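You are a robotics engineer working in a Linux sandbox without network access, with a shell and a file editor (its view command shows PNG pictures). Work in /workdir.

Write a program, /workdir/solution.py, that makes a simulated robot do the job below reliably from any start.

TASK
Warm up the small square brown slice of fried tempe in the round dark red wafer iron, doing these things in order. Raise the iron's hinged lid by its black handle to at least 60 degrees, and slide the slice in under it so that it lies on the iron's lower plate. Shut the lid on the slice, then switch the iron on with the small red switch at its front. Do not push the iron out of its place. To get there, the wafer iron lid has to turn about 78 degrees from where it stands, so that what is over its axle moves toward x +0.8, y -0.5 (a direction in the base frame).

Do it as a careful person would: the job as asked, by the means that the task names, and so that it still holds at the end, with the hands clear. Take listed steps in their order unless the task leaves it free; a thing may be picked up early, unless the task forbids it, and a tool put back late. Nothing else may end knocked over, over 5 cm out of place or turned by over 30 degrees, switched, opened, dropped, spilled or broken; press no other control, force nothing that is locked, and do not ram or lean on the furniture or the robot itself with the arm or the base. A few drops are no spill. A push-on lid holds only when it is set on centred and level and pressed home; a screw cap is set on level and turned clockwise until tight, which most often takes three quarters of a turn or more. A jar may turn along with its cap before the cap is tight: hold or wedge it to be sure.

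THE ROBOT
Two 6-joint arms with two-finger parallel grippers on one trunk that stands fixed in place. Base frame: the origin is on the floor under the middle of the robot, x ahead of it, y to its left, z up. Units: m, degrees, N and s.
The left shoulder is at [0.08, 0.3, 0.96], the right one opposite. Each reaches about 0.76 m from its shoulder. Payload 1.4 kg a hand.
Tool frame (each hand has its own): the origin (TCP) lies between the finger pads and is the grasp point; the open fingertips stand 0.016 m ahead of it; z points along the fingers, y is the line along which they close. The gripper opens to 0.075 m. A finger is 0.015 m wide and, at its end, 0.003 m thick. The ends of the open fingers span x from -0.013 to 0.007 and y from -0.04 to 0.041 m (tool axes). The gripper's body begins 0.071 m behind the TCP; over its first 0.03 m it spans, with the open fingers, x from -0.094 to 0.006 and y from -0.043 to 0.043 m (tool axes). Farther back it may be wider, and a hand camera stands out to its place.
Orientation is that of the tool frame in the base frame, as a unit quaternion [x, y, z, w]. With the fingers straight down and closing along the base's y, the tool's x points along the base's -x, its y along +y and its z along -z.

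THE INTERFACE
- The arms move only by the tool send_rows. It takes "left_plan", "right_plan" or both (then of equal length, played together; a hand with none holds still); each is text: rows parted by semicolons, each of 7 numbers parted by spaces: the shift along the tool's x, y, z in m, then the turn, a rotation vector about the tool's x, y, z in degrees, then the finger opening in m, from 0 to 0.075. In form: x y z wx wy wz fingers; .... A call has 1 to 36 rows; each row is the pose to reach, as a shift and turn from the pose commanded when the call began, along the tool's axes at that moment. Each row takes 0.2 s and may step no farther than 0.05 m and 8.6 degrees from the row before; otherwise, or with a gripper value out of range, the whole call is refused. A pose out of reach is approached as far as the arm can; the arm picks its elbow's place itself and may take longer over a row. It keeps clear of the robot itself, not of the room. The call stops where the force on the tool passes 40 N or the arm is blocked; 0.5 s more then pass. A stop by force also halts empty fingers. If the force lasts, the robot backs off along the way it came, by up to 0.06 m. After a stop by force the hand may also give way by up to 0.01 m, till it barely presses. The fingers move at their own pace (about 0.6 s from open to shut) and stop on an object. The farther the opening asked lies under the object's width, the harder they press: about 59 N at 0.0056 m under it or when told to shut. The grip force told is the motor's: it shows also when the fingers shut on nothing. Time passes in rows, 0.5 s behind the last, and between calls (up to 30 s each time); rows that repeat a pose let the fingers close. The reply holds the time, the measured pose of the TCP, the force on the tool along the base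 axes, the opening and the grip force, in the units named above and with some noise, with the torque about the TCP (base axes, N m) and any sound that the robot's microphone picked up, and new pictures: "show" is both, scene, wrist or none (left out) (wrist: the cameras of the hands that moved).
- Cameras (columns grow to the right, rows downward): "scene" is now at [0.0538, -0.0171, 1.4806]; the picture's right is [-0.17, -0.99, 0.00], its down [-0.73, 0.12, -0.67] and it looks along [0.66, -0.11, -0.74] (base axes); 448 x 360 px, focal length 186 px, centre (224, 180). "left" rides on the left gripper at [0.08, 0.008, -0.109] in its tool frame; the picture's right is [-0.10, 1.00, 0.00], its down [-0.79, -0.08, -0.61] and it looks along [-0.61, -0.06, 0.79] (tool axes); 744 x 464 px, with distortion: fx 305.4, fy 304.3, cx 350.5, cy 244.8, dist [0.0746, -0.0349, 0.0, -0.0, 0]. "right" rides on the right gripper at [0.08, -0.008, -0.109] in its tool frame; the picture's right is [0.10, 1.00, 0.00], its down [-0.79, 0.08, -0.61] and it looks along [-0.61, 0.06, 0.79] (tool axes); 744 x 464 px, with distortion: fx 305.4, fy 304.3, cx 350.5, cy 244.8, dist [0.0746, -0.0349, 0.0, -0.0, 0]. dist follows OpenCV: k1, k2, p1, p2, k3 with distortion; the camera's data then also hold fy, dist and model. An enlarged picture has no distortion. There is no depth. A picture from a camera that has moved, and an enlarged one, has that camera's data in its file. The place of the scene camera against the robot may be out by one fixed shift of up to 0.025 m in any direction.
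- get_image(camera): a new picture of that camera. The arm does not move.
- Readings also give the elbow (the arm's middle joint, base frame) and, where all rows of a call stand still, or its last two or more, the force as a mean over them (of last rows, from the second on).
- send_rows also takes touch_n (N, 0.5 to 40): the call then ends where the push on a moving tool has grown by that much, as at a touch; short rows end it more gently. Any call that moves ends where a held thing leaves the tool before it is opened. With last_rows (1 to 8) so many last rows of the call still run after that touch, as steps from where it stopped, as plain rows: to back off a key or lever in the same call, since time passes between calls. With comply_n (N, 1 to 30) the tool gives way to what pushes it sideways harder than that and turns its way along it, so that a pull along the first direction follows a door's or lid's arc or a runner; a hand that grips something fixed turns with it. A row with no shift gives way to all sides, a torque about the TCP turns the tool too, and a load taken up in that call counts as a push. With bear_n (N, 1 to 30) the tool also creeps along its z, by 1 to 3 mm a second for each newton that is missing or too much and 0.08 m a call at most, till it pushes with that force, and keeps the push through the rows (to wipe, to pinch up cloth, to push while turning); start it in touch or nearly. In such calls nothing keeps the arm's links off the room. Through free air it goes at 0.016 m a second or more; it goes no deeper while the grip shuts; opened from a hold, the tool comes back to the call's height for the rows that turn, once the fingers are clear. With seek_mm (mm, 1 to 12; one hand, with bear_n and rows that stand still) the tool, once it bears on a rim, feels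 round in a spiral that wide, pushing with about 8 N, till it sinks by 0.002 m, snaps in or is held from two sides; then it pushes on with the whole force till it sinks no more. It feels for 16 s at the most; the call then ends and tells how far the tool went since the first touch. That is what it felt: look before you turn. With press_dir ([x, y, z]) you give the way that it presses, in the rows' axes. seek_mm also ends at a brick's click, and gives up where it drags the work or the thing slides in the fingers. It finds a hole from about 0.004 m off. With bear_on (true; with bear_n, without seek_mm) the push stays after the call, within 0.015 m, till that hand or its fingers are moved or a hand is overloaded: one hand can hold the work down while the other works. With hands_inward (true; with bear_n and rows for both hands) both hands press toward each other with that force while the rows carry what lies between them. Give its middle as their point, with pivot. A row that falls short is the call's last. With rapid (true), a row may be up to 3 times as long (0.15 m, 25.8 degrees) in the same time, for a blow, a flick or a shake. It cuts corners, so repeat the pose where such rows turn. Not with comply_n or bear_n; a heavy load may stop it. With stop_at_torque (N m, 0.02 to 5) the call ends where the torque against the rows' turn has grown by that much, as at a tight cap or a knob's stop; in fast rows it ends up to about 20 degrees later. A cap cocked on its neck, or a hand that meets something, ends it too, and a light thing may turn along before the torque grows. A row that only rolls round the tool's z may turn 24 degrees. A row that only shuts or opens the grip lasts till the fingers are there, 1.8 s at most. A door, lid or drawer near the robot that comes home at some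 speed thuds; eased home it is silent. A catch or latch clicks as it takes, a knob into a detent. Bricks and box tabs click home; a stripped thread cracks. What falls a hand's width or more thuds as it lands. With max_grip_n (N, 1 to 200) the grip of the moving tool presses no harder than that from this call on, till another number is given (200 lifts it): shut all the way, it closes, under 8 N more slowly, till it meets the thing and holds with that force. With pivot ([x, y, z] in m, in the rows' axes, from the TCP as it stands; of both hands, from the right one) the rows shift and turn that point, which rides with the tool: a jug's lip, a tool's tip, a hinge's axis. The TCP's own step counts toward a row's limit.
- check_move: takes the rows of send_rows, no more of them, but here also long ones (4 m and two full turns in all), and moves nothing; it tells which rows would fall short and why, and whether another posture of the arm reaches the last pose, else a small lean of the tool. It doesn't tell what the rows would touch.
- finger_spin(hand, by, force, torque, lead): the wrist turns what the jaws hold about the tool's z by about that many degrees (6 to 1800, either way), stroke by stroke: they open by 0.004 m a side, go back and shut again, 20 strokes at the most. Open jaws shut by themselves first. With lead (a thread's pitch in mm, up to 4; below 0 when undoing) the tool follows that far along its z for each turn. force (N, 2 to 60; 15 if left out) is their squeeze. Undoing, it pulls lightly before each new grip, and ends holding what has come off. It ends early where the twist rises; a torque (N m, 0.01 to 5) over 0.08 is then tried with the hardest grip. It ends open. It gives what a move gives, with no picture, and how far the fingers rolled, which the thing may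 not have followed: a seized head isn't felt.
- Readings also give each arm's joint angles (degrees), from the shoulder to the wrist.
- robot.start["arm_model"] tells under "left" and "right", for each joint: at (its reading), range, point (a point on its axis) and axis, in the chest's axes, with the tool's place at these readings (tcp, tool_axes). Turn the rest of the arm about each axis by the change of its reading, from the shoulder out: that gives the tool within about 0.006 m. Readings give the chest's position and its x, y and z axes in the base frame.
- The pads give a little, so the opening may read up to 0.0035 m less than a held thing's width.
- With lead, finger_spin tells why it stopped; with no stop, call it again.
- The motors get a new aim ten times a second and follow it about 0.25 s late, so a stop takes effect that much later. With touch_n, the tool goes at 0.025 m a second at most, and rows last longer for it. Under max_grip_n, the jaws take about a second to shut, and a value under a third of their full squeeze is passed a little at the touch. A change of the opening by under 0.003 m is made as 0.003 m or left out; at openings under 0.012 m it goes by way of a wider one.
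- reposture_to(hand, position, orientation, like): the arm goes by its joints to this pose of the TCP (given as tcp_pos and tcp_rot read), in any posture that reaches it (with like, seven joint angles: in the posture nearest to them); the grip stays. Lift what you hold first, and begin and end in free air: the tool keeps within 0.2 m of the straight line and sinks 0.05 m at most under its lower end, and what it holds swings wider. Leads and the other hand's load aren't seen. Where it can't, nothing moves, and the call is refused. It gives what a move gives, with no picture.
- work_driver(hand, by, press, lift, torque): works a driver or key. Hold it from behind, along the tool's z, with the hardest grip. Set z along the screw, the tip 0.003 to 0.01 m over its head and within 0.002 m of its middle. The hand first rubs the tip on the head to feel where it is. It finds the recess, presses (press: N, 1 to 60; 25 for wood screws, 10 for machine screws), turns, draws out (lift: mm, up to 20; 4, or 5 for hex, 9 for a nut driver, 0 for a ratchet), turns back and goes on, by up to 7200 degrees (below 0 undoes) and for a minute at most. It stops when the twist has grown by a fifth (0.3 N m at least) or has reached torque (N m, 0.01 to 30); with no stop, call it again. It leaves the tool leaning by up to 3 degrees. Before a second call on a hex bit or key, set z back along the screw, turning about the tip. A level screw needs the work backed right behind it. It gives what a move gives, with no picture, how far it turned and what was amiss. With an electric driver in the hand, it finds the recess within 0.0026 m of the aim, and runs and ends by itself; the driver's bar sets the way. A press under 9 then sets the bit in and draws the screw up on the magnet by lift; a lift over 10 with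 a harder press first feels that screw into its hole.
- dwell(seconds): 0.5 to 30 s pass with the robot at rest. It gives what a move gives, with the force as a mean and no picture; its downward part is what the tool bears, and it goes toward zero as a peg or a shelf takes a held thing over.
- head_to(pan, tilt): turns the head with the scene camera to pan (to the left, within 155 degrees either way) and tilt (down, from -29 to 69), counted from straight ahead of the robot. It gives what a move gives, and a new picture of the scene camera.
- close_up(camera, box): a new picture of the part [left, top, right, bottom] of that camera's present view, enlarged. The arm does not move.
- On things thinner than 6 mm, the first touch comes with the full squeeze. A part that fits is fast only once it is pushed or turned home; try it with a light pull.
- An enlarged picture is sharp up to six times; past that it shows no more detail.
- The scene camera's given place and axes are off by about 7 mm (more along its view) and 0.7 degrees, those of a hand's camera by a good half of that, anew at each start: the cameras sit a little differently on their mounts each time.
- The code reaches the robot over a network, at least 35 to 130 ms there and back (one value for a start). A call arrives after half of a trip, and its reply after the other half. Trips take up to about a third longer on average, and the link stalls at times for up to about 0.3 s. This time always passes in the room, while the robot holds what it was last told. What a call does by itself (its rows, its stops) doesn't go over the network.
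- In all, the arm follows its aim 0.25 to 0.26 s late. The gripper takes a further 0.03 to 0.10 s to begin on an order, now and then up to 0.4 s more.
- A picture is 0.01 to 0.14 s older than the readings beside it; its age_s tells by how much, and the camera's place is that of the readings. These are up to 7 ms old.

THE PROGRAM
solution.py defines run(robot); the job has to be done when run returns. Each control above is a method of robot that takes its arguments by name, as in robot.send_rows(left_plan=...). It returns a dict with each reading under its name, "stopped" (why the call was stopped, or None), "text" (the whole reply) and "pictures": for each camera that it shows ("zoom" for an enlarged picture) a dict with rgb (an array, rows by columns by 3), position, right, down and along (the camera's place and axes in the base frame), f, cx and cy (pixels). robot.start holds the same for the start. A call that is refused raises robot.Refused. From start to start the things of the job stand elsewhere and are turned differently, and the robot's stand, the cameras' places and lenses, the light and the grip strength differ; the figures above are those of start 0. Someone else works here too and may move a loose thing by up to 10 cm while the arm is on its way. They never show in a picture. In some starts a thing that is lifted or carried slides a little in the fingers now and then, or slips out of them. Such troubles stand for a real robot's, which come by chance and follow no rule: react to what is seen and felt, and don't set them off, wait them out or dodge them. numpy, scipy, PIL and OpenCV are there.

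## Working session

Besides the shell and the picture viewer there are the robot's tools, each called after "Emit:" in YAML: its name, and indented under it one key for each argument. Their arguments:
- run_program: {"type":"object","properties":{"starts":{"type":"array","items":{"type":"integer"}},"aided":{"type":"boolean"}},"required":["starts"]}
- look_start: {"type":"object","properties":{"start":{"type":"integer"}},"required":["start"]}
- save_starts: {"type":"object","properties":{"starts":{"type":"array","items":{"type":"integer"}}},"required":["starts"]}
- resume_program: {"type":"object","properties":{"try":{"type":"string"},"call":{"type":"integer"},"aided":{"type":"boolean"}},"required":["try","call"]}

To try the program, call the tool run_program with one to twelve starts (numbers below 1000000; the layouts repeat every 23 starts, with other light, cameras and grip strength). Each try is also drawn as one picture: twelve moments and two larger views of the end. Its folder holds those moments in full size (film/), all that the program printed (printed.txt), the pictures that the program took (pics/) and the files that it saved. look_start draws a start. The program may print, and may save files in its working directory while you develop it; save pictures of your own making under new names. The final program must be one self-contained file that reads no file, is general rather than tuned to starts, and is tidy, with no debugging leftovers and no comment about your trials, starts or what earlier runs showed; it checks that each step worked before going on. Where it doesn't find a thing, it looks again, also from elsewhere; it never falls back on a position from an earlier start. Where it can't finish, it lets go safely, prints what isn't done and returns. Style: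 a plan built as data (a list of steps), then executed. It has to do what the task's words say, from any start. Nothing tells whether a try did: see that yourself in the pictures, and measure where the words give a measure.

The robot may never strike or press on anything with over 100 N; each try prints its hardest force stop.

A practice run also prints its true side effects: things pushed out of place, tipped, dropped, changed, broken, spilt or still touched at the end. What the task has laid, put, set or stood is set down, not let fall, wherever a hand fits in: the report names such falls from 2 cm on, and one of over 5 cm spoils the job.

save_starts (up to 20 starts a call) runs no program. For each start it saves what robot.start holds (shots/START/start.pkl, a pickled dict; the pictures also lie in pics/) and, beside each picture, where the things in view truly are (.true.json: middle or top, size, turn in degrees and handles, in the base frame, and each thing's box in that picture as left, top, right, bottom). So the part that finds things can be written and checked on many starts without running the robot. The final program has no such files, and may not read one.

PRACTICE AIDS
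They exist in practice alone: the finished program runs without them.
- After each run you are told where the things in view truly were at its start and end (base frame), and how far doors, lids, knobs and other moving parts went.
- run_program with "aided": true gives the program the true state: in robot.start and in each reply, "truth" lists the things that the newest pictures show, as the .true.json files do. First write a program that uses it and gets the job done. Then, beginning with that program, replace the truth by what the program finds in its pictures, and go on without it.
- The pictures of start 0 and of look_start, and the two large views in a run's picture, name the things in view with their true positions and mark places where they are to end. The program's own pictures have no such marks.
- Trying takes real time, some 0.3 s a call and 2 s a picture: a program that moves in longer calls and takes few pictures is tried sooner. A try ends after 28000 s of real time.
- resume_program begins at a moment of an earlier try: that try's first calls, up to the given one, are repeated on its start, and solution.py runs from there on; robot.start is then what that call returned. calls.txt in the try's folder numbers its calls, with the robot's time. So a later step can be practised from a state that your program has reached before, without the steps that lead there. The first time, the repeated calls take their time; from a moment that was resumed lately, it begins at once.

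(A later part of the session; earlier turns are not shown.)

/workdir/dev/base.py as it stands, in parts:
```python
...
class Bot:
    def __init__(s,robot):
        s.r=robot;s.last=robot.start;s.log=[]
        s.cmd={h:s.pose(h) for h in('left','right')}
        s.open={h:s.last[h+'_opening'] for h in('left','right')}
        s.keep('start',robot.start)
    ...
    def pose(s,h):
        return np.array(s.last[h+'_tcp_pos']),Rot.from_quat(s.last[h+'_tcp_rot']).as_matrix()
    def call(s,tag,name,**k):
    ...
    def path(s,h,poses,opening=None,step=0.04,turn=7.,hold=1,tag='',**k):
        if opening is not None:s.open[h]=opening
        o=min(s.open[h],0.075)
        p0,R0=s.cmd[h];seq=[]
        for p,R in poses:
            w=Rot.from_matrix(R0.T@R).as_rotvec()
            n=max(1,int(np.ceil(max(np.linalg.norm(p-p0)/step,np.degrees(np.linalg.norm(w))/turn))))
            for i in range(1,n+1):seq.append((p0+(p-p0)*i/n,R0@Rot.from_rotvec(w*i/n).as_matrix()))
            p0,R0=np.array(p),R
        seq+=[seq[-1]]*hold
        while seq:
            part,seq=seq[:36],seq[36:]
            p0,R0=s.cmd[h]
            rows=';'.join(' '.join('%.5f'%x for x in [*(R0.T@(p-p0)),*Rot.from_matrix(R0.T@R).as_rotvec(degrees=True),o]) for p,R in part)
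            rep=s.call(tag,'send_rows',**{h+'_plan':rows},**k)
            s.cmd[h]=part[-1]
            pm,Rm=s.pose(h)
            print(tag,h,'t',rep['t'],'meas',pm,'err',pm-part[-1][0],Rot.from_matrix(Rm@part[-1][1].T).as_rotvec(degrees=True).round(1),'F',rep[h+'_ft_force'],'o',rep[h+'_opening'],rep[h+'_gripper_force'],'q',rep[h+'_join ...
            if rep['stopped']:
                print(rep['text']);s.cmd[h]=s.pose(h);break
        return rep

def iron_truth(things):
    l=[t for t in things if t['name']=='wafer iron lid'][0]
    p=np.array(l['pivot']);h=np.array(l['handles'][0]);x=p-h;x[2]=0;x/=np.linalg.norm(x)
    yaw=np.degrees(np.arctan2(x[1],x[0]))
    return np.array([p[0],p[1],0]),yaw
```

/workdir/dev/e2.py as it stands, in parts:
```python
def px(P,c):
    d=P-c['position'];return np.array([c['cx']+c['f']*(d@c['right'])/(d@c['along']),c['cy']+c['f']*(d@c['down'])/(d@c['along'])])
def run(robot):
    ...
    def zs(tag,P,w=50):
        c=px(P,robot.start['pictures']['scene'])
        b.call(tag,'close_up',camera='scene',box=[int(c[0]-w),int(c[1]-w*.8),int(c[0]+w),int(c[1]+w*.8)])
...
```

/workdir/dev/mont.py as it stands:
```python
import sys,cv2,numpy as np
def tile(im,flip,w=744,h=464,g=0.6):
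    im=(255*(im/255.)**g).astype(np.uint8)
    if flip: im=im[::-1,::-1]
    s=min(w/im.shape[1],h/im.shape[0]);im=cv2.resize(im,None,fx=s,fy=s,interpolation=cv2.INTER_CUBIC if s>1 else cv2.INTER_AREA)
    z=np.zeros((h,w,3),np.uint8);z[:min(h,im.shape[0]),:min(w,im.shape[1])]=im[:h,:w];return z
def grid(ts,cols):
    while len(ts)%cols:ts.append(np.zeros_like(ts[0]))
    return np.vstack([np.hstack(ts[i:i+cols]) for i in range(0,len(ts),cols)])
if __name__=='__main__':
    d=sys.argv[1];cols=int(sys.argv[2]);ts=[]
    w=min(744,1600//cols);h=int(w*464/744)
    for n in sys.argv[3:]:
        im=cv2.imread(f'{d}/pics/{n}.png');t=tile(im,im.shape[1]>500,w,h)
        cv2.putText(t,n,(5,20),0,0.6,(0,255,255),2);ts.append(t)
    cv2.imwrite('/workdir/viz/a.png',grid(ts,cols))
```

View /workdir/viz/a.png

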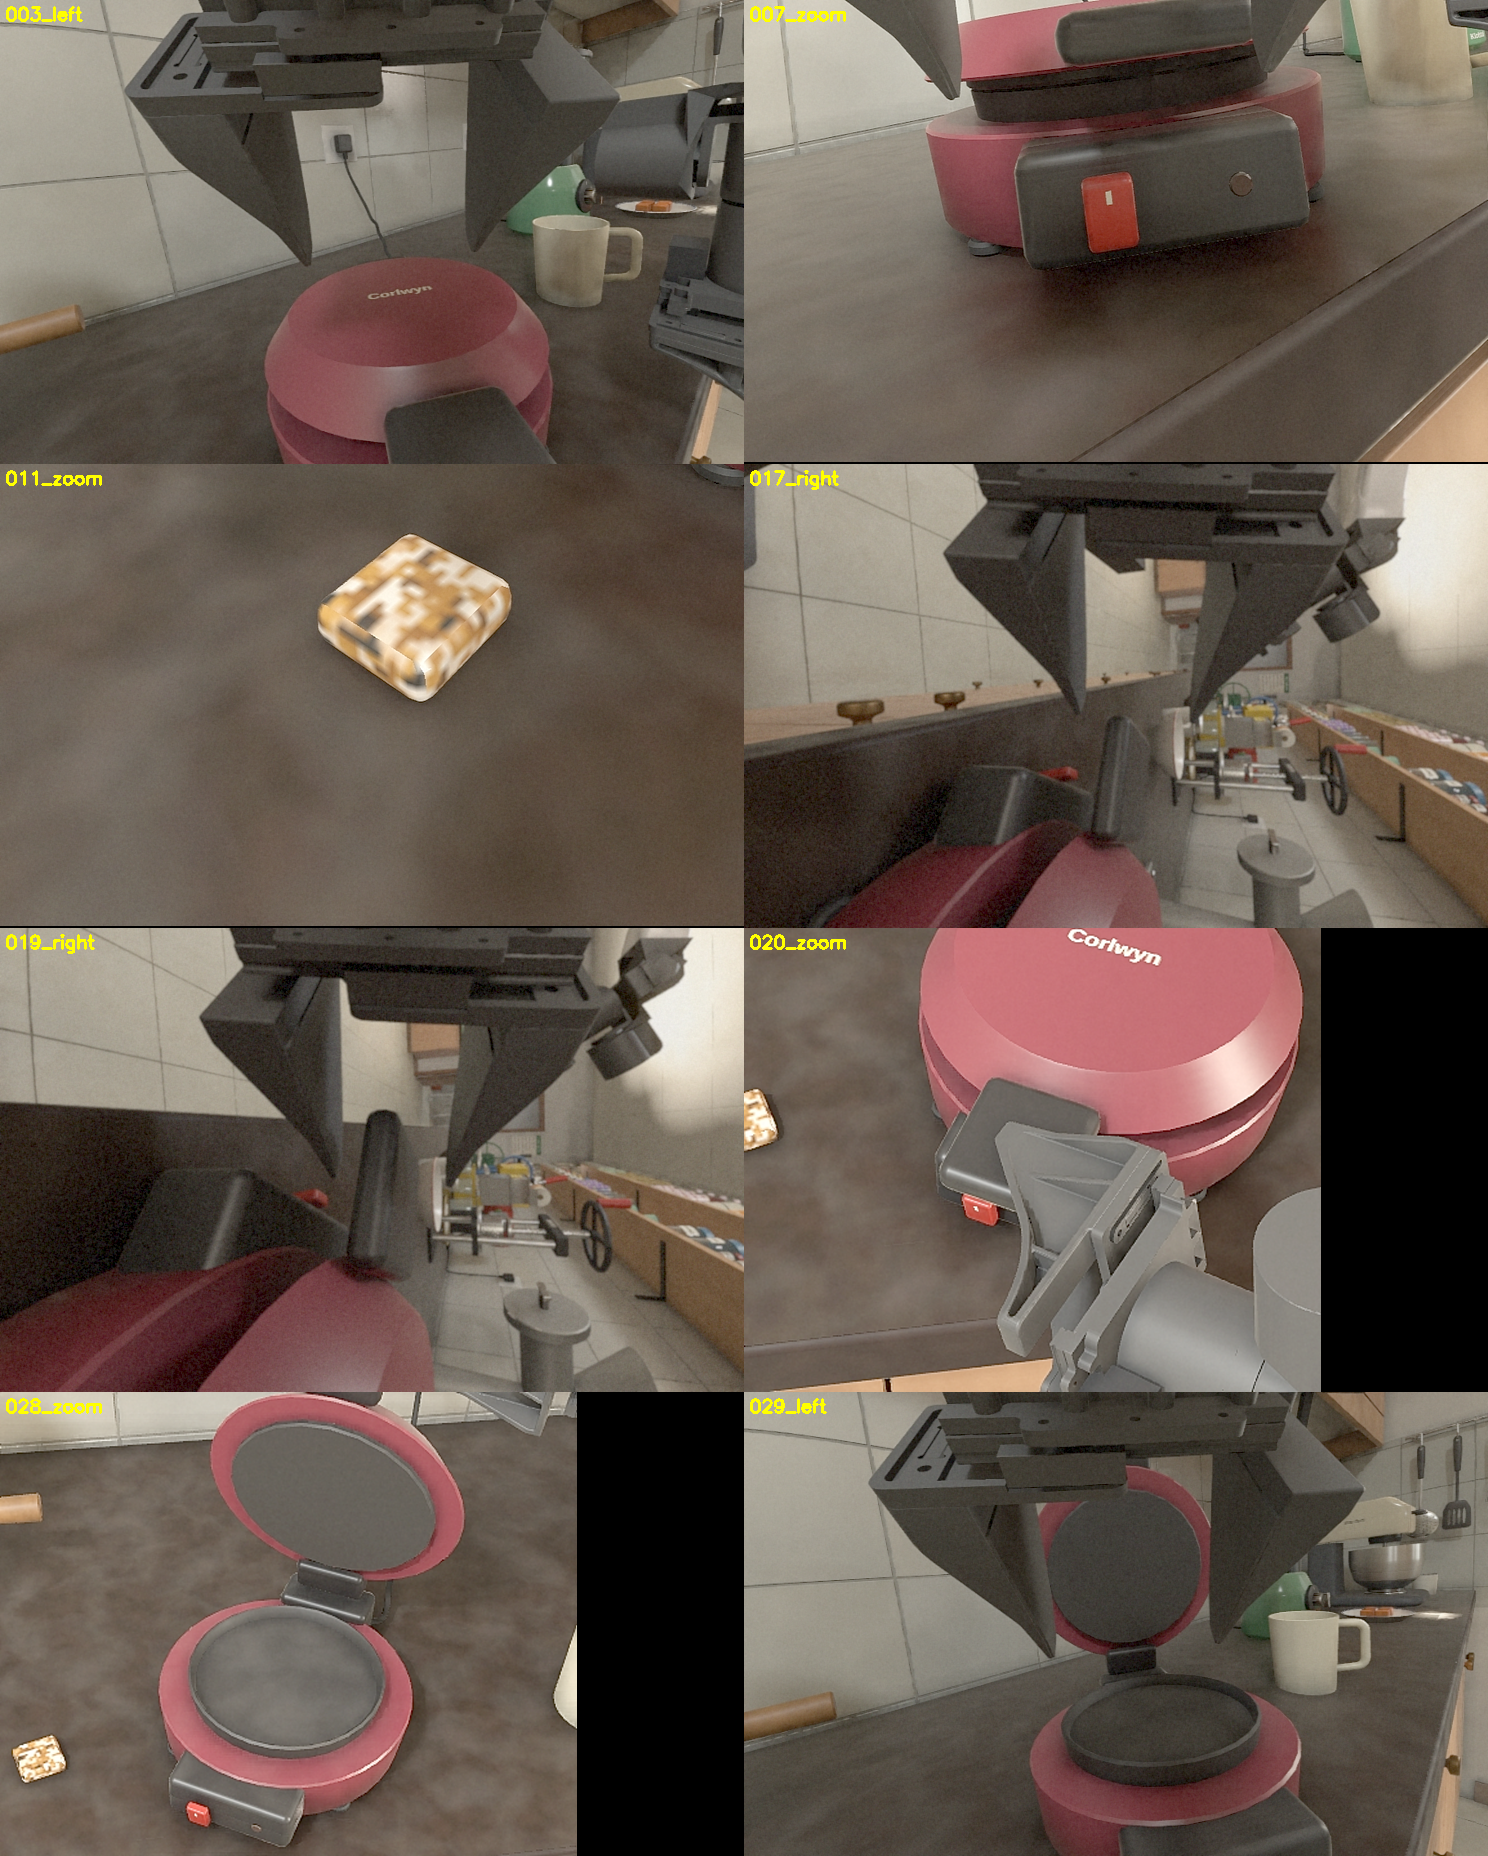

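```bash
cd /workdir/dev && cat > vis0.py <<'EOF'
import numpy as np, cv2
from scipy.spatial import ConvexHull
from scipy.spatial.transform import Rotation as Rot
from scipy.ndimage import map_coordinates
from scipy.optimize import least_squares

def pose(R=np.eye(3),p=(0,0,0)):
    T=np.eye(4);T[:3,:3]=R;T[:3,3]=p;return T
def apply(T,P): return np.asarray(P)@T[:3,:3].T+T[:3,3]
inv=np.linalg.inv
def twist(x): return pose(Rot.from_rotvec(x[3:6]).as_matrix(),x[:3])

D0=dict(rb0=0.098,zb0=0.006,zb1=0.050,rp=0.083,zp=0.067,ru=0.083,zu=0.069,rl0=0.104,zl0=0.074,rl1=0.084,zl1=0.094,
        hx0=-0.153,hx1=-0.094,hy=0.03,hz0=0.078,hz1=0.094,cx0=-0.126,cy=0.047,cz0=0.012,cz1=0.048,sx=-0.129,sw=0.007,sh=0.011,st=0.004,sy=0.02,sz=0.03,px=0.112,pz=0.074,rb1=0.104)
def drum(r0,z0,r1,z1,n=48):
    a=np.arange(n)*2*np.pi/n
    return np.vstack([np.c_[r*np.cos(a),r*np.sin(a),np.full(n,z)] for r,z in((r0,z0),(r1,z1))])
def block(lo,hi,r=0.0):
    lo,hi=np.array(lo),np.array(hi)
    S=np.array([(i,j,k) for i in(-1,1) for j in(-1,1) for k in(-1,1)])
    C=(lo+hi)/2+S*((hi-lo)/2-r)
    if r==0:return C
    dirs=np.array([(1,0,0),(0,1,0),(0,0,1),(.707,.707,0),(.707,0,.707),(0,.707,.707)])
    return (C[:,None]+r*S[:,None]*dirs).reshape(-1,3)
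def parts(d,lid=0.,sw=-12):
    L=pose(p=(d['px'],0,d['pz']))@pose(Rot.from_euler('y',lid,degrees=True).as_matrix())@pose(p=(-d['px'],0,-d['pz']))
    S=pose(Rot.from_euler('y',sw,degrees=True).as_matrix(),(d['sx'],d['sy'],d['sz']))
    return [(drum(d['rb0'],d['zb0'],d['rb1'],d['zb1']),1),(drum(d['rp'],d['zb1'],d['rp'],d['zp']),0),
      (apply(L,drum(d['ru'],d['zu'],d['ru'],d['zl0'])),0),(apply(L,drum(d['rl0'],d['zl0'],d['rl1'],d['zl1'])),1),
      (apply(L,block((d['hx0'],-d['hy'],d['hz0']),(d['hx1'],d['hy'],d['hz1']),0.005)),0),
      (block((d['cx0'],-d['cy'],d['cz0']),(-0.09,d['cy'],d['cz1']),0.005),0),
      (apply(S,block((-d['st'],-d['sw'],-d['sh']),(0.004,d['sw'],d['sh']),0.0015)),1),
      (block((0.092,-0.04,0.02),(0.125,0.04,0.066)),-1)]
def planes(V):
    E=ConvexHull(V).equations
    return E[np.unique(E.round(4),axis=0,return_index=True)[1]]
def cast(PL,C,D):
    best=np.full(len(D),np.inf);who=np.full(len(D),-1)
    for i,E in enumerate(PL):
        den=D@E[:,:3].T;num=-(E[:,:3]@C+E[:,3])
        t=num/np.where(np.abs(den)<1e-12,1e-12,den)
        t0=np.where(den<0,t,0).max(1);t1=np.where(den>=0,t,np.inf).min(1)
        hit=(t0<t1)&(t0<best);best[hit]=t0[hit];who[hit]=i
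    return who,best
class View:
    def __init__(s,pic):
        s.rgb=pic['rgb'];s.h,s.w=s.rgb.shape[:2]
        U,_,Vt=np.linalg.svd(np.array([pic['right'],pic['down'],pic['along']]).T)
        s.T=pose(U@Vt,pic['position'])
        s.f=np.array([pic['f'],pic.get('fy',pic['f'])]);s.c=np.array([pic['cx'],pic['cy']])-0.5
        s.k=np.array(pic.get('dist',[0,0]))[:2]
        im=cv2.GaussianBlur(s.rgb.astype(np.float32),(0,0),0.9)
        s.red=im[...,0]+im[...,2]-2*im[...,1];s.lum=im.sum(2)
    def pix(s,Q):
        x=Q[:,:2]/np.maximum(Q[:,2:],1e-3);r2=np.minimum((x*x).sum(1,keepdims=True),2.3)
        return x*(1+s.k[0]*r2+s.k[1]*r2*r2)*s.f+s.c
    def project(s,P): return s.pix(apply(inv(s.T),np.atleast_2d(P)))
def hand_parts(opening):
    out=[]
    for g in(-1,1):
        y=opening/2
        out.append(np.array([(x,g*yy,z) for x,z,t in((0.010,0.019,0.007),(-0.016,0.019,0.007),(0.012,-0.065,0.02),(-0.098,-0.055,0.014),(-0.098,-0.075,0.014)) for yy in(y-0.004,y+t)]))
    out.append(block((-0.098,-0.05,-0.12),(0.01,0.05,-0.055)))
    return out
def outline(V,C,step):
    m=V.mean(0)-C;m/=np.linalg.norm(m);a=np.cross(m,[0.3,0.2,0.93]);a/=np.linalg.norm(a);b=np.cross(m,a)
    d=V-C;z=np.maximum(d@m,1e-3);H=ConvexHull(np.c_[d@a/z,d@b/z]).vertices
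    I,J,Tt=[],[],[]
    carry=0.5
    for i,j in zip(H,np.roll(H,-1)):
        L=np.linalg.norm(V[i]-V[j])/step
        t=np.arange(carry,L);carry=carry+len(t)-L
        I+=[i]*len(t);J+=[j]*len(t);Tt+=list(t/L)
    I,J,Tt=np.array(I,int),np.array(J,int),np.array(Tt)
    P=V[I]*(1-Tt[:,None])+V[J]*Tt[:,None]
    N=np.cross(V[I]-C,V[J]-C);N/=np.linalg.norm(N,axis=1,keepdims=True)+1e-12
    N*=-np.sign(N@m)[:,None]
    return I,J,Tt,P,N
def edges(view,T,PS,extra=(),step=0.004):
    M=inv(view.T)@T;C=inv(M)[:3,3]
    PL=[planes(V) for V,_ in PS]+[planes(apply(inv(T),V)) for V in extra]
    lab=np.array([l for _,l in PS]+[-1]*len(extra)+[0])
    out=[]
    for k,(V,l) in enumerate(PS):
        if l<0:continue
        I,J,t,P,N=outline(V,C,step/3 if k==6 else step/2 if k in(4,5) else step)
        wi,_=cast(PL,C,P-0.0015*N-C);wo,_=cast(PL,C,P+0.0015*N-C)
        Q=apply(M,P);uv=view.pix(Q)
        ok=(wi==k)&(lab[wo]==1-l)&(Q[:,2]>0.02)&(uv>4).all(1)&(uv<[view.w-5,view.h-5]).all(1)
        _,to=cast(PL,C,P+0.0015*N-C);ok&=(to>0.985)
        n=view.pix(apply(M,P+1e-4*N))-uv
        e=view.pix(apply(M,P+1e-4*(V[J]-V[I])))-uv;e/=np.linalg.norm(e,axis=1,keepdims=True)+1e-12
        n-=e*(n*e).sum(1,keepdims=True);n/=np.linalg.norm(n,axis=1,keepdims=True)+1e-12
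        out.append(np.c_[np.full(len(I),k),I,J,t,uv,n*(1 if l else -1)][ok])
    return np.vstack(out)
def search(view,E,reach):
    s=np.arange(-reach-2,reach+2.1,0.5)
    X=E[:,None,4:6]+s[None,:,None]*E[:,None,6:8]
    tan=E[:,None,6:8][...,::-1]*[1,-1]
    g=lambda im:sum(map_coordinates(im,(X+o*tan)[...,::-1].transpose(2,0,1),order=1,mode='nearest') for o in(-1.5,0,1.5))/3
    r=g(view.red);lum=g(view.lum)
    d=(r[:,:-6]-r[:,6:]);sm=s[3:-3]
    rel=r/(lum+30)
    gate=np.clip((np.maximum(rel[:,:-6],0)-np.maximum(rel[:,6:],0))/0.12,0,1)
    sc=np.sqrt(np.maximum(d,0))*gate*np.exp(-0.5*(sm/(1.2*reach))**2)
    j=np.clip(sc.argmax(1),1,len(sm)-2);i=np.arange(len(E))
    for _ in range(3):
        j=np.clip(j+np.argmax(np.c_[d[i,j-1],d[i,j],d[i,j+1]],1)-1,1,len(sm)-2)
    a,b,c=d[i,j-1],d[i,j],d[i,j+1]
    off=np.clip(0.5*(a-c)/np.minimum(a-2*b+c,-1e-6),-1,1)*0.5
    ok=(b>5)&(gate[i,j]>0.4)
    return E[:,4:6]+(sm[j]+off)[:,None]*E[:,6:8],ok
def points(PS,E):
    P=np.zeros((len(E),3))
    for k,(V,_) in enumerate(PS):
        m=E[:,0]==k;t=E[m,3:4];P[m]=V[E[m,1].astype(int)]*(1-t)+V[E[m,2].astype(int)]*t
    return P
def fit(view,T,d,lid=0.,extra=(),reaches=(24,16,10,6,4,3),free_lid=False):
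    for reach in reaches:
        PS=parts(d,lid);E=edges(view,T,PS,extra);U,ok=search(view,E,reach);E2,U=E[ok],U[ok]
        def res(x):
            P=points(parts(d,lid+np.degrees(x[6])) if free_lid else PS,E2)
            r=((view.project(apply(T@twist(x),P))-U)*E2[:,6:8]).sum(1)
            return np.r_[r,x[:3]/0.01,x[3:]/0.05]
        x=least_squares(res,np.zeros(7),loss='cauchy',f_scale=max(0.7,reach/5),x_scale=[.01]*3+[.05]*4,max_nfev=20).x
        r=res(x)[:-7];T=T@twist(x);lid+=np.degrees(x[6])
    return T,lid,E2,U,r,len(E)
def draw(view,T,d,lid,extra=(),U=None):
    im=(255*(view.rgb/255.)**0.6).astype(np.uint8)[...,::-1].copy()
    im=cv2.resize(im,None,fx=2,fy=2)
    C=apply(inv(T),view.T[:3,3])
    for V,l in parts(d,lid):
        P=outline(V,C,0.002)[3]
        for p in view.project(apply(T,P)):cv2.circle(im,(int(p[0]*2+1),int(p[1]*2+1)),1,(0,255,0) if l==1 else (255,255,0),-1)
    for V in extra:
        P=outline(V,view.T[:3,3],0.002)[3]
        for p in view.project(P):cv2.circle(im,(int(p[0]*2+1),int(p[1]*2+1)),1,(255,0,255),-1)
    if U is not None:
        for p in U:cv2.circle(im,(int(p[0]*2+1),int(p[1]*2+1)),1,(0,255,255),-1)
    return im
EOF
cat > cal.py <<'EOF'
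from vis0 import *
import pickle,sys
from mont import tile,grid
np.set_printoptions(precision=1,suppress=True,linewidth=200)
Tt=pose(Rot.from_euler('z',-32.5,degrees=True).as_matrix(),(0.625,-0.208,0.868))@pose(p=(-0.112,0,0))
items=[]
for run in('004_start0','005_start0'):
    L=pickle.load(open(f'../runs/{run}/log.pkl','rb'));last={};lid=0
    for tag,r in L:
        last={**last,**r}
        for t in r.get('truth',[]):
            if t['name']=='wafer iron lid':lid=t['now']
        for c,p in r.get('pictures',{}).items():
            if c=='scene' or tag in('start','Dz','D','F') and run[:3]=='005' or tag=='start':continue
            h=c if c!='zoom' else None if p['position'][2]>1.4 else min(('left','right'),key=lambda h:np.linalg.norm(p['position']-np.array(last[h+'_tcp_pos'])))
            Tool=pose(Rot.from_quat(last[h+'_tcp_rot']).as_matrix(),last[h+'_tcp_pos']) if h else None
            ex=[apply(Tool,V) for V in hand_parts(last[h+'_opening'])] if h else []
            items.append(dict(name=run[:3]+tag+'_'+str(h),view=View(p),lid=lid,extra=ex,tool=Tool,T=Tt.copy(),q=last[h+'_joint angles'] if h else None))
d=dict(D0);ts=[]
for it in items:
    try:
        T,lid,E,U,r,n=fit(it['view'],Tt,d,it['lid'],it['extra'],reaches=(40,30,24,16,10,6,4,3))
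    except Exception as e:
        print(it['name'],e);continue
    it['T']=T;it['q']=(np.abs(r)<1.5).sum()/n
    Er=Tt@inv(T)
    print(it['name'],n,len(E),'good %.2f'%it['q'],'rot',Rot.from_matrix(Er[:3,:3]).as_rotvec(degrees=True),'tcp',(apply(Er,it['tool'][:3,3])-it['tool'][:3,3])*1000 if it['tool'] is not None else (T-Tt)[:3,3]*1000)
    t=tile(draw(it['view'],T,d,it['lid'],it['extra'],U),False,400,250,1);cv2.putText(t,it['name'],(5,15),0,0.5,(0,255,255),1);ts.append(t)
cv2.imwrite('../viz/a.png',grid(ts,4))
pickle.dump(items,open('items.pkl','wb'))
EOF
time python3 cal.py
```

```text
004zoom_None 294 248 good 0.61 rot [-0.5  0.4  0.1] tcp [ 5.8 -5.1 18.3]
004A_left 266 256 good 0.57 rot [ 4.3  5.3 -2. ] tcp [  1.2   8.4 -15.3]
004B_left 232 195 good 0.64 rot [ 3.6  4.2 -1.3] tcp [ 8.8 10.3 -9.7]
004C_left 307 288 good 0.67 rot [ 4.4  4.7 -1.2] tcp [ 12.6   8.2 -11.6]
004Cz_left 144 88 good 0.35 rot [27.9  2.8 -1.5] tcp [-32.3 -15.   48.9]
004D_left 475 168 good 0.18 rot [  7.9 -16.6   7.8] tcp [-188.3   35.7 -130.1]
004E_left 273 216 good 0.63 rot [ 2.5  4.4 -0.9] tcp [ 2.1 -6.9 -7.2]
004F_left 200 145 good 0.60 rot [ 3.1  5.  -0.2] tcp [-0.2  3.4 -3.2]
004G_right 252 219 good 0.64 rot [-1.4 -1.5 -0.7] tcp [ 9.1  4.1 -3.5]
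004H_right 247 188 good 0.62 rot [-2.5 -0.3 -4.6] tcp [ 6.5 17.2  3.6]
005z0_None 290 233 good 0.62 rot [-0.3  0.2  0. ] tcp [ 5.5 -5.1 18.5]
005A_left 196 190 good 0.68 rot [ 5.7  4.7 -1.5] tcp [ 10.5   8.2 -18.2]
005Az_left 251 80 good 0.20 rot [-11.5  -0.8   4.4] tcp [-10.3  36.6 -29.5]
005B_left 323 303 good 0.66 rot [ 7.5  5.4 -1.7] tcp [ 18.    6.3 -16.8]
005Bz_left 414 149 good 0.32 rot [3.6 0.4 1.5] tcp [-2.1  8.4 -3.9]
005C_left 205 169 good 0.69 rot [2.5 4.4 3.5] tcp [-23.2  -5.2 -11.4]
005G_right 244 197 good 0.60 rot [-1.3 -0.4 -1.8] tcp [9.3 2.8 4.1]
005H_right 117 98 good 0.64 rot [ 2.8 -3.8 -0.6] tcp [  5.1  12.2 -15.6]
005I_right 122 93 good 0.59 rot [-1.  -1.4 -2.3] tcp [ 3.8 16.9 -1.3]
005Iz_right 128 86 good 0.42 rot [-0.7 -1.6 -5.2] tcp [-0.1 16.6  0.2]
005J_right 84 68 good 0.58 rot [ 0.5 -2.3 -1.2] tcp [ 2.8 14.9 -3. ]
005z1_None 250 194 good 0.63 rot [-0.8 -0.4  0.1] tcp [ 6.2 -5.2 15. ]
005K_right 87 68 good 0.63 rot [ 0.4 -2.1 -1.3] tcp [ 2.6 14.4 -2.5]
005L20_right 124 100 good 0.60 rot [-2.7 -2.5 -1.2] tcp [-1.6 16.4 -1. ]
005L50_right 34 34 good 0.82 rot [2.7 4.4 4.5] tcp [-2.8  4.9  8.9]
005L76_right 34 32 good 0.88 rot [5.  1.7 3.7] tcp [-0.6  3.   9.5]
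005rel_right 34 32 good 0.71 rot [5.3 0.6 3.5] tcp [-1.9  3.   9.5]
005out_right 38 38 good 0.84 rot [ 8.4 -0.6  5.9] tcp [ -1.2 -25.2  -5. ]
005z2_None 632 540 good 0.58 rot [0.1 1.7 1. ] tcp [ 7.6 -5.4 18.6]
005M_left 249 205 good 0.50 rot [4.4 2.1 0.9] tcp [ -2.5   9.5 -18.4]
005Mz_left 246 169 good 0.39 rot [4.6 2.1 1. ] tcp [ -2.4   8.7 -18.6]
real	0m22.935s
user	0m20.664s
sys	0m1.492s
```

View /workdir/viz/a.png

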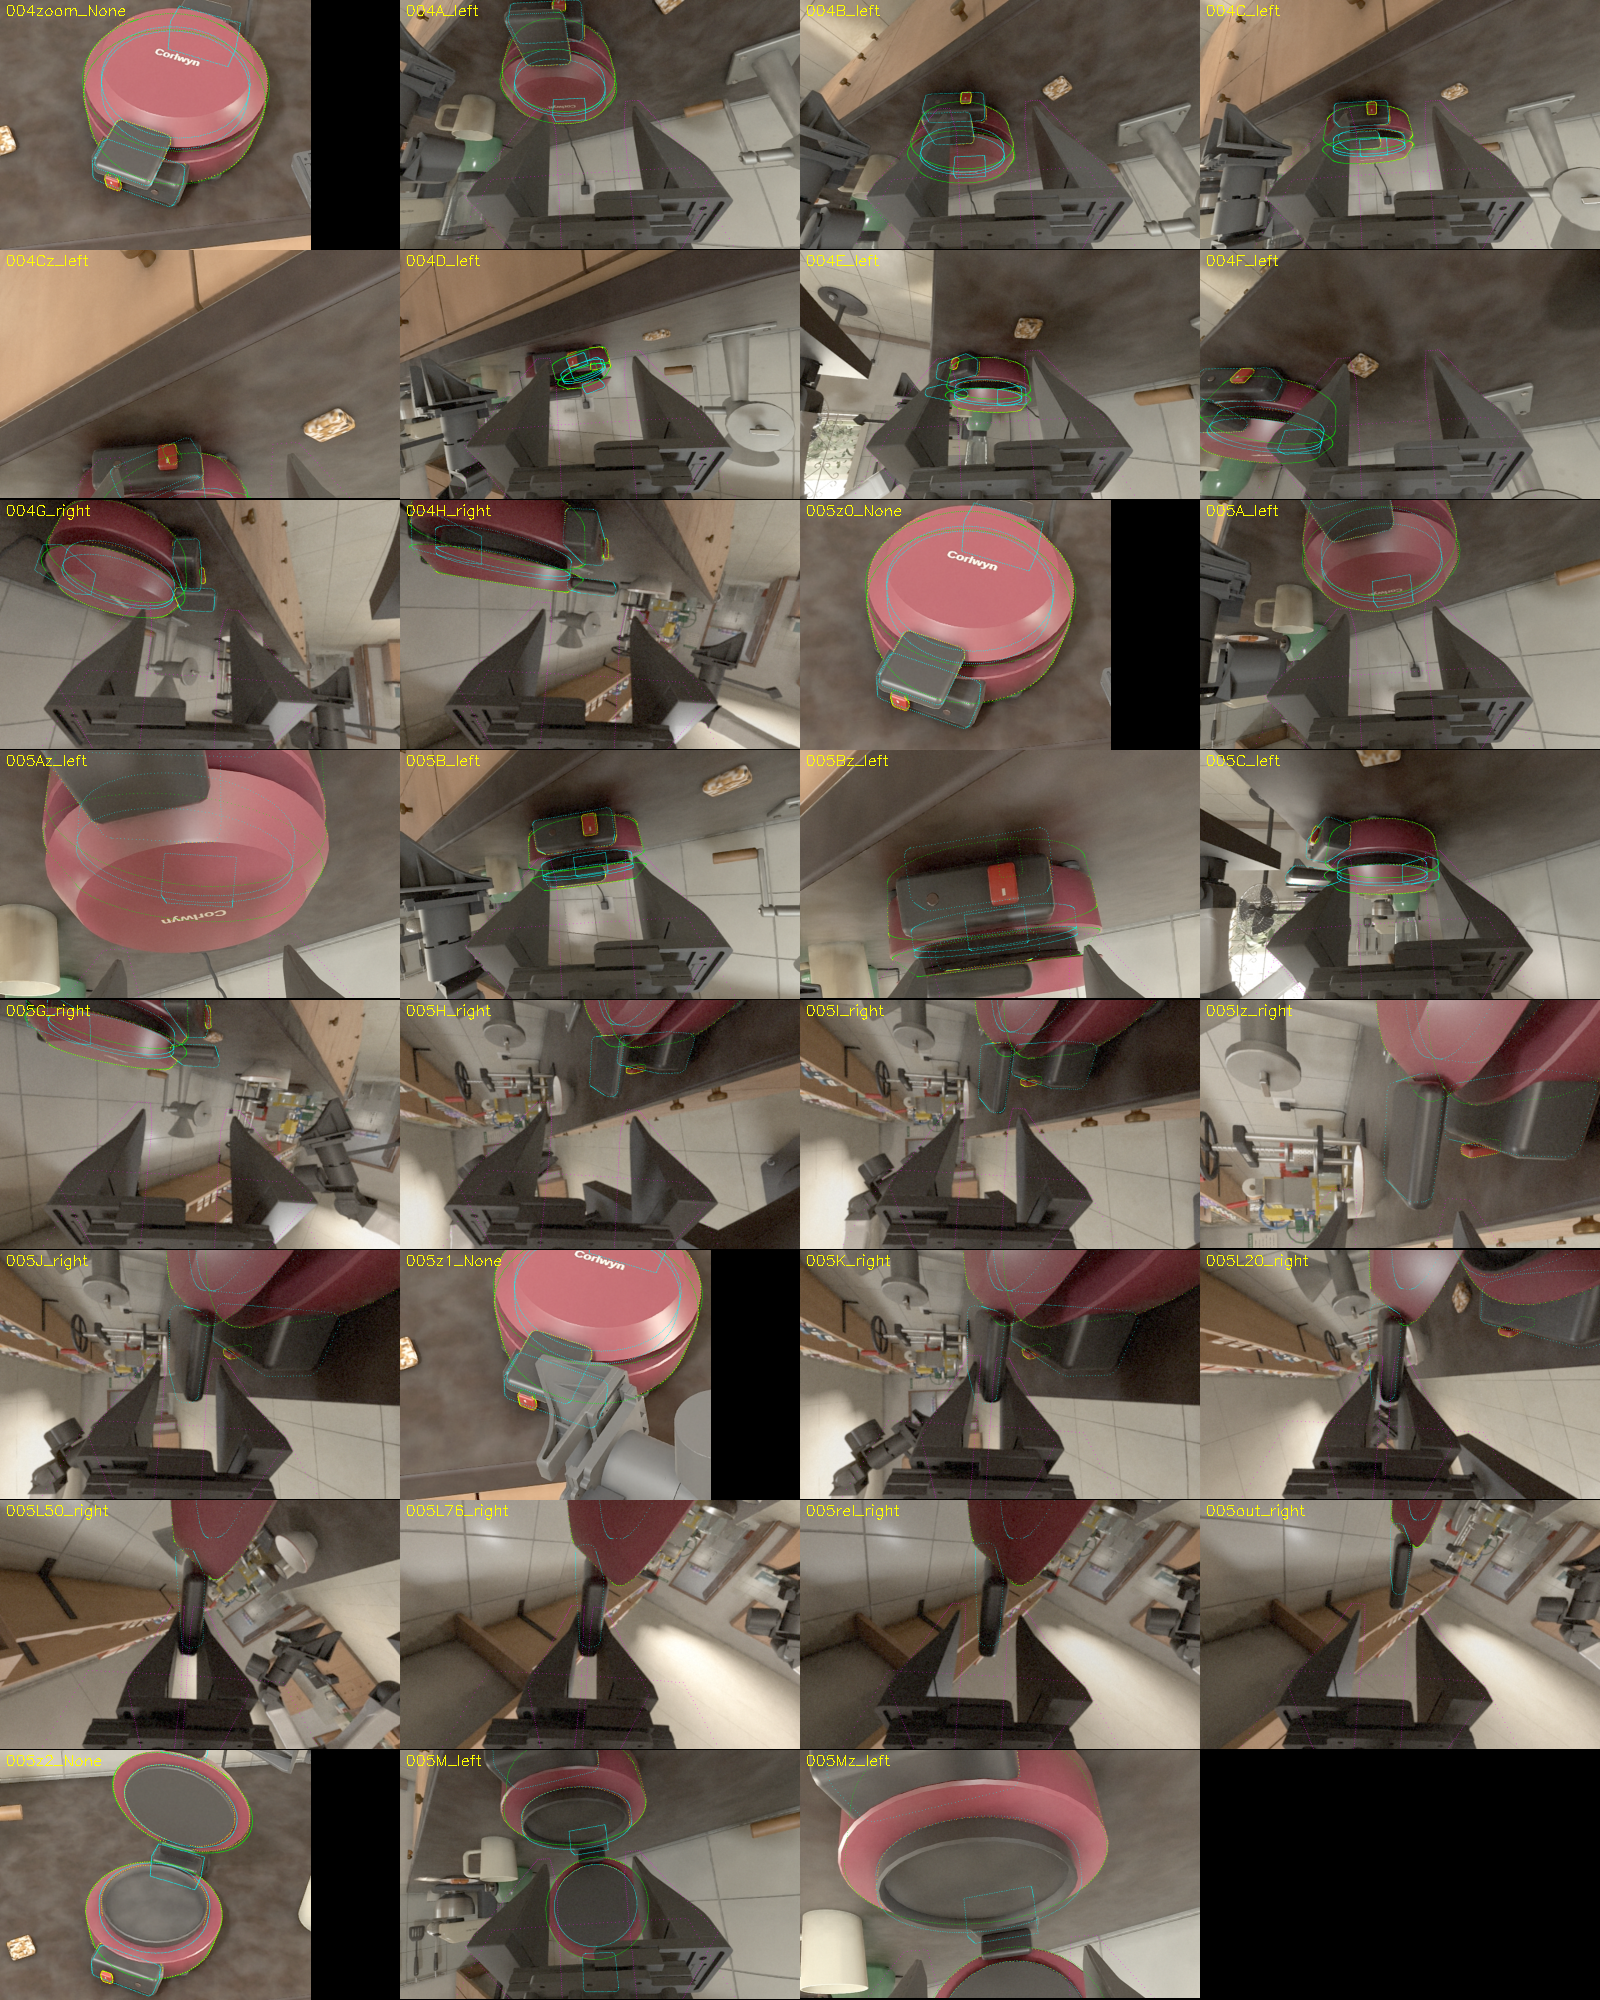

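```bash
cd /workdir/dev && cat > cal2.py <<'EOF'
from vis0 import *
import pickle,sys
from mont import tile,grid
from scipy.sparse import lil_matrix
np.set_printoptions(precision=1,suppress=True,linewidth=200)
Tt=pose(Rot.from_euler('z',-32.5,degrees=True).as_matrix(),(0.625,-0.208,0.868))@pose(p=(-0.112,0,0))
items=pickle.load(open('items.pkl','rb'))
by={it['name']:it for it in items}
for a,b in(('005Az_left','005A_left'),('005Bz_left','005B_left'),('004Cz_left','004C_left'),('004D_left','004C_left')):by[a]['T']=by[b]['T'].copy()
items=[it for it in items if not any(k in it['name'] for k in('L50','L76','rel','out','L20','005K'))]
d=dict(D0)
keys=[k for k in d if k not in('rb1','hx0','sz','pz','hx1','st')]
for rnd,reach in enumerate((10,8,6,5,4,3,3)):
    obs=[]
    for it in items:
        it['T'],_,E,U,r,n=fit(it['view'],it['T'],d,it['lid'],it['extra'],reaches=(reach,));it['q']=(np.abs(r)<1.5).sum()/n
        obs.append((E,U))
    def res(x):
        dd=dict(d);dd.update({k:d[k]+x[i] for i,k in enumerate(keys)});out=[];cache={}
        for j,(it,(E,U)) in enumerate(zip(items,obs)):
            if it['lid'] not in cache:cache[it['lid']]=parts(dd,it['lid'])
            y=x[len(keys)+6*j:][:6]
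            out.append(((it['view'].project(apply(it['T']@twist(y),points(cache[it['lid']],E)))-U)*E[:,6:8]).sum(1))
        return np.concatenate(out+[x[:len(keys)]/0.002])
    N=len(keys)+6*len(items);M=sum(len(E) for E,_ in obs)+len(keys)
    S=lil_matrix((M,N));S[:,:len(keys)]=1;a=0
    for j,(E,_) in enumerate(obs):S[a:a+len(E),len(keys)+6*j:len(keys)+6*j+6]=1;a+=len(E)
    x=least_squares(res,np.zeros(N),jac_sparsity=S,loss='cauchy',f_scale=max(.7,reach/5),x_scale='jac',max_nfev=25).x
    for i,k in enumerate(keys):d[k]+=x[i]
    for j,it in enumerate(items):it['T']=it['T']@twist(x[len(keys)+6*j:][:6])
    print({k:round(float(v),4) for k,v in d.items()},np.mean([it['q'] for it in items]))
ts=[]
for it in items:
    T=it['T'];Er=Tt@inv(T)
    print(it['name'],'good %.2f'%it['q'],'rot',Rot.from_matrix(Er[:3,:3]).as_rotvec(degrees=True),'tcp',(apply(Er,it['tool'][:3,3])-it['tool'][:3,3])*1000 if it['tool'] is not None else (T-Tt)[:3,3]*1000)
    if it['name'] in('005z0_None','005Bz_left','005Iz_right','005z2_None','005Mz_left','004H_right'):ts.append(tile(draw(it['view'],T,d,it['lid'],it['extra']),True,800,500,1))
cv2.imwrite('../viz/a.png',grid(ts,2))
pickle.dump((d,items),open('items2.pkl','wb'))
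EOF
time python3 cal2.py
```

```text
{'rb0': 0.0992, 'zb0': 0.0056, 'zb1': 0.0503, 'rp': 0.0791, 'zp': 0.0671, 'ru': 0.082, 'zu': 0.0671, 'rl0': 0.1018, 'zl0': 0.0731, 'rl1': 0.0853, 'zl1': 0.0945, 'hx0': -0.153, 'hx1': -0.094, 'hy': 0.0299, 'hz0': 0.0789, 'hz1': 0.0933, 'cx0': -0.1254, 'cy': 0.0492, 'cz0': 0.0105, 'cz1': 0.0479, 'sx': -0.1303, 'sw': 0.0076, 'sh': 0.011, 'st': 0.004, 'sy': 0.02, 'sz': 0.03, 'px': 0.1127, 'pz': 0.074, 'rb1': 0.104} 0.605305118536712
{'rb0': 0.0995, 'zb0': 0.0053, 'zb1': 0.05, 'rp': 0.0784, 'zp': 0.0672, 'ru': 0.0814, 'zu': 0.0665, 'rl0': 0.1015, 'zl0': 0.0732, 'rl1': 0.0852, 'zl1': 0.0951, 'hx0': -0.153, 'hx1': -0.094, 'hy': 0.0298, 'hz0': 0.0793, 'hz1': 0.0933, 'cx0': -0.1255, 'cy': 0.0497, 'cz0': 0.0101, 'cz1': 0.0483, 'sx': -0.131, 'sw': 0.0077, 'sh': 0.0112, 'st': 0.004, 'sy': 0.02, 'sz': 0.03, 'px': 0.1127, 'pz': 0.074, 'rb1': 0.104} 0.7920331274166961
{'rb0': 0.0997, 'zb0': 0.0053, 'zb1': 0.05, 'rp': 0.0782, 'zp': 0.0674, 'ru': 0.0812, 'zu': 0.0665, 'rl0': 0.1015, 'zl0': 0.0734, 'rl1': 0.085, 'zl1': 0.0955, 'hx0': -0.153, 'hx1': -0.094, 'hy': 0.0298, 'hz0': 0.0796, 'hz1': 0.0933, 'cx0': -0.1258, 'cy': 0.0499, 'cz0': 0.0097, 'cz1': 0.048, 'sx': -0.1313, 'sw': 0.0077, 'sh': 0.0112, 'st': 0.004, 'sy': 0.0201, 'sz': 0.03, 'px': 0.1125, 'pz': 0.074, 'rb1': 0.104} 0.8092852618984498
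{'rb0': 0.0998, 'zb0': 0.0053, 'zb1': 0.05, 'rp': 0.0782, 'zp': 0.0674, 'ru': 0.0813, 'zu': 0.0666, 'rl0': 0.1016, 'zl0': 0.0735, 'rl1': 0.085, 'zl1': 0.0958, 'hx0': -0.153, 'hx1': -0.094, 'hy': 0.0299, 'hz0': 0.0799, 'hz1': 0.0934, 'cx0': -0.1261, 'cy': 0.0501, 'cz0': 0.0098, 'cz1': 0.0478, 'sx': -0.1315, 'sw': 0.0077, 'sh': 0.0113, 'st': 0.004, 'sy': 0.0201, 'sz': 0.03, 'px': 0.1125, 'pz': 0.074, 'rb1': 0.104} 0.8159105611634776
{'rb0': 0.0999, 'zb0': 0.0055, 'zb1': 0.05, 'rp': 0.0781, 'zp': 0.0675, 'ru': 0.0813, 'zu': 0.0667, 'rl0': 0.1016, 'zl0': 0.0736, 'rl1': 0.085, 'zl1': 0.096, 'hx0': -0.153, 'hx1': -0.094, 'hy': 0.0299, 'hz0': 0.0798, 'hz1': 0.0934, 'cx0': -0.1262, 'cy': 0.0502, 'cz0': 0.0102, 'cz1': 0.0478, 'sx': -0.1315, 'sw': 0.0078, 'sh': 0.0113, 'st': 0.004, 'sy': 0.0201, 'sz': 0.03, 'px': 0.1124, 'pz': 0.074, 'rb1': 0.104} 0.8183407792207498
{'rb0': 0.1, 'zb0': 0.0056, 'zb1': 0.0501, 'rp': 0.0781, 'zp': 0.0676, 'ru': 0.0813, 'zu': 0.0668, 'rl0': 0.1017, 'zl0': 0.0738, 'rl1': 0.085, 'zl1': 0.0962, 'hx0': -0.153, 'hx1': -0.094, 'hy': 0.0299, 'hz0': 0.0799, 'hz1': 0.0935, 'cx0': -0.1262, 'cy': 0.0501, 'cz0': 0.0101, 'cz1': 0.0482, 'sx': -0.1315, 'sw': 0.0078, 'sh': 0.0114, 'st': 0.004, 'sy': 0.0201, 'sz': 0.03, 'px': 0.1124, 'pz': 0.074, 'rb1': 0.104} 0.8204003301813778
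{'rb0': 0.1, 'zb0': 0.0057, 'zb1': 0.0501, 'rp': 0.078, 'zp': 0.0677, 'ru': 0.0813, 'zu': 0.0668, 'rl0': 0.1017, 'zl0': 0.0739, 'rl1': 0.085, 'zl1': 0.0964, 'hx0': -0.153, 'hx1': -0.094, 'hy': 0.0299, 'hz0': 0.08, 'hz1': 0.0936, 'cx0': -0.1262, 'cy': 0.0502, 'cz0': 0.01, 'cz1': 0.0479, 'sx': -0.1315, 'sw': 0.0078, 'sh': 0.0114, 'st': 0.004, 'sy': 0.0202, 'sz': 0.03, 'px': 0.1124, 'pz': 0.074, 'rb1': 0.104} 0.8220451952769696
004zoom_None good 0.89 rot [ 0.5  1.4 -0.3] tcp [ 8.6 -6.5 20.5]
004A_left good 0.93 rot [ 4.3  4.4 -1.8] tcp [ -2.    9.3 -14.6]
004B_left good 0.89 rot [ 4.5  4.5 -1.5] tcp [ 7.  11.1 -7. ]
004C_left good 0.92 rot [ 5.   3.7 -1.4] tcp [  7.   11.8 -11.1]
004Cz_left good 0.94 rot [ 5.2  4.1 -1.6] tcp [  9.2  10.2 -10.8]
004D_left good 0.83 rot [ 5.6  3.  -1.2] tcp [ 10.5  11.  -16.2]
004E_left good 0.71 rot [ 2.4  4.1 -1.3] tcp [ 0.8  1.5 -5.1]
004F_left good 0.66 rot [ 2.5  4.9 -0.5] tcp [-2.3  6.6 -4.5]
004G_right good 0.87 rot [-2.2 -1.5 -1.5] tcp [3.9 6.7 0.6]
004H_right good 0.77 rot [-2.1 -0.9 -2.1] tcp [2.9 8.1 4. ]
005z0_None good 0.90 rot [ 0.5  1.4 -0.3] tcp [ 8.7 -6.5 20.4]
005A_left good 0.95 rot [ 5.2  4.  -1.5] tcp [  8.9   9.6 -18. ]
005Az_left good 0.94 rot [ 5.2  4.  -1.6] tcp [  9.4   9.1 -17.3]
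005B_left good 0.83 rot [ 6.9  4.9 -1.5] tcp [ 14.8   8.  -17.8]
005Bz_left good 0.66 rot [ 6.8  4.8 -1.4] tcp [ 14.1   8.  -17.4]
005C_left good 0.74 rot [2.3 3.6 0.9] tcp [-17.3   2.  -10. ]
005G_right good 0.80 rot [-1.4 -1.  -1. ] tcp [5.5 0.9 4.5]
005H_right good 0.78 rot [ 2.5 -3.1 -0.1] tcp [ 0.8  5.1 -8.1]
005I_right good 0.77 rot [-1.3 -0.9 -2. ] tcp [-0.4 11.1  4.3]
005Iz_right good 0.74 rot [-1.2 -0.8 -1.8] tcp [-0.7  9.9  4.6]
005J_right good 0.70 rot [-1.2 -0.3 -0.8] tcp [-0.4  5.9  4.7]
005z1_None good 0.76 rot [ 0.5  1.6 -0.3] tcp [ 8.5 -6.4 21.2]
005z2_None good 0.89 rot [0.  0.8 0.3] tcp [ 9.7 -6.  17.5]
005M_left good 0.85 rot [ 3.9  2.4 -0.6] tcp [  5.3   9.7 -19. ]
005Mz_left good 0.84 rot [ 3.9  2.4 -0.7] tcp [  5.7   9.6 -19.4]
real	1m4.082s
user	1m3.269s
sys	0m0.697s
```

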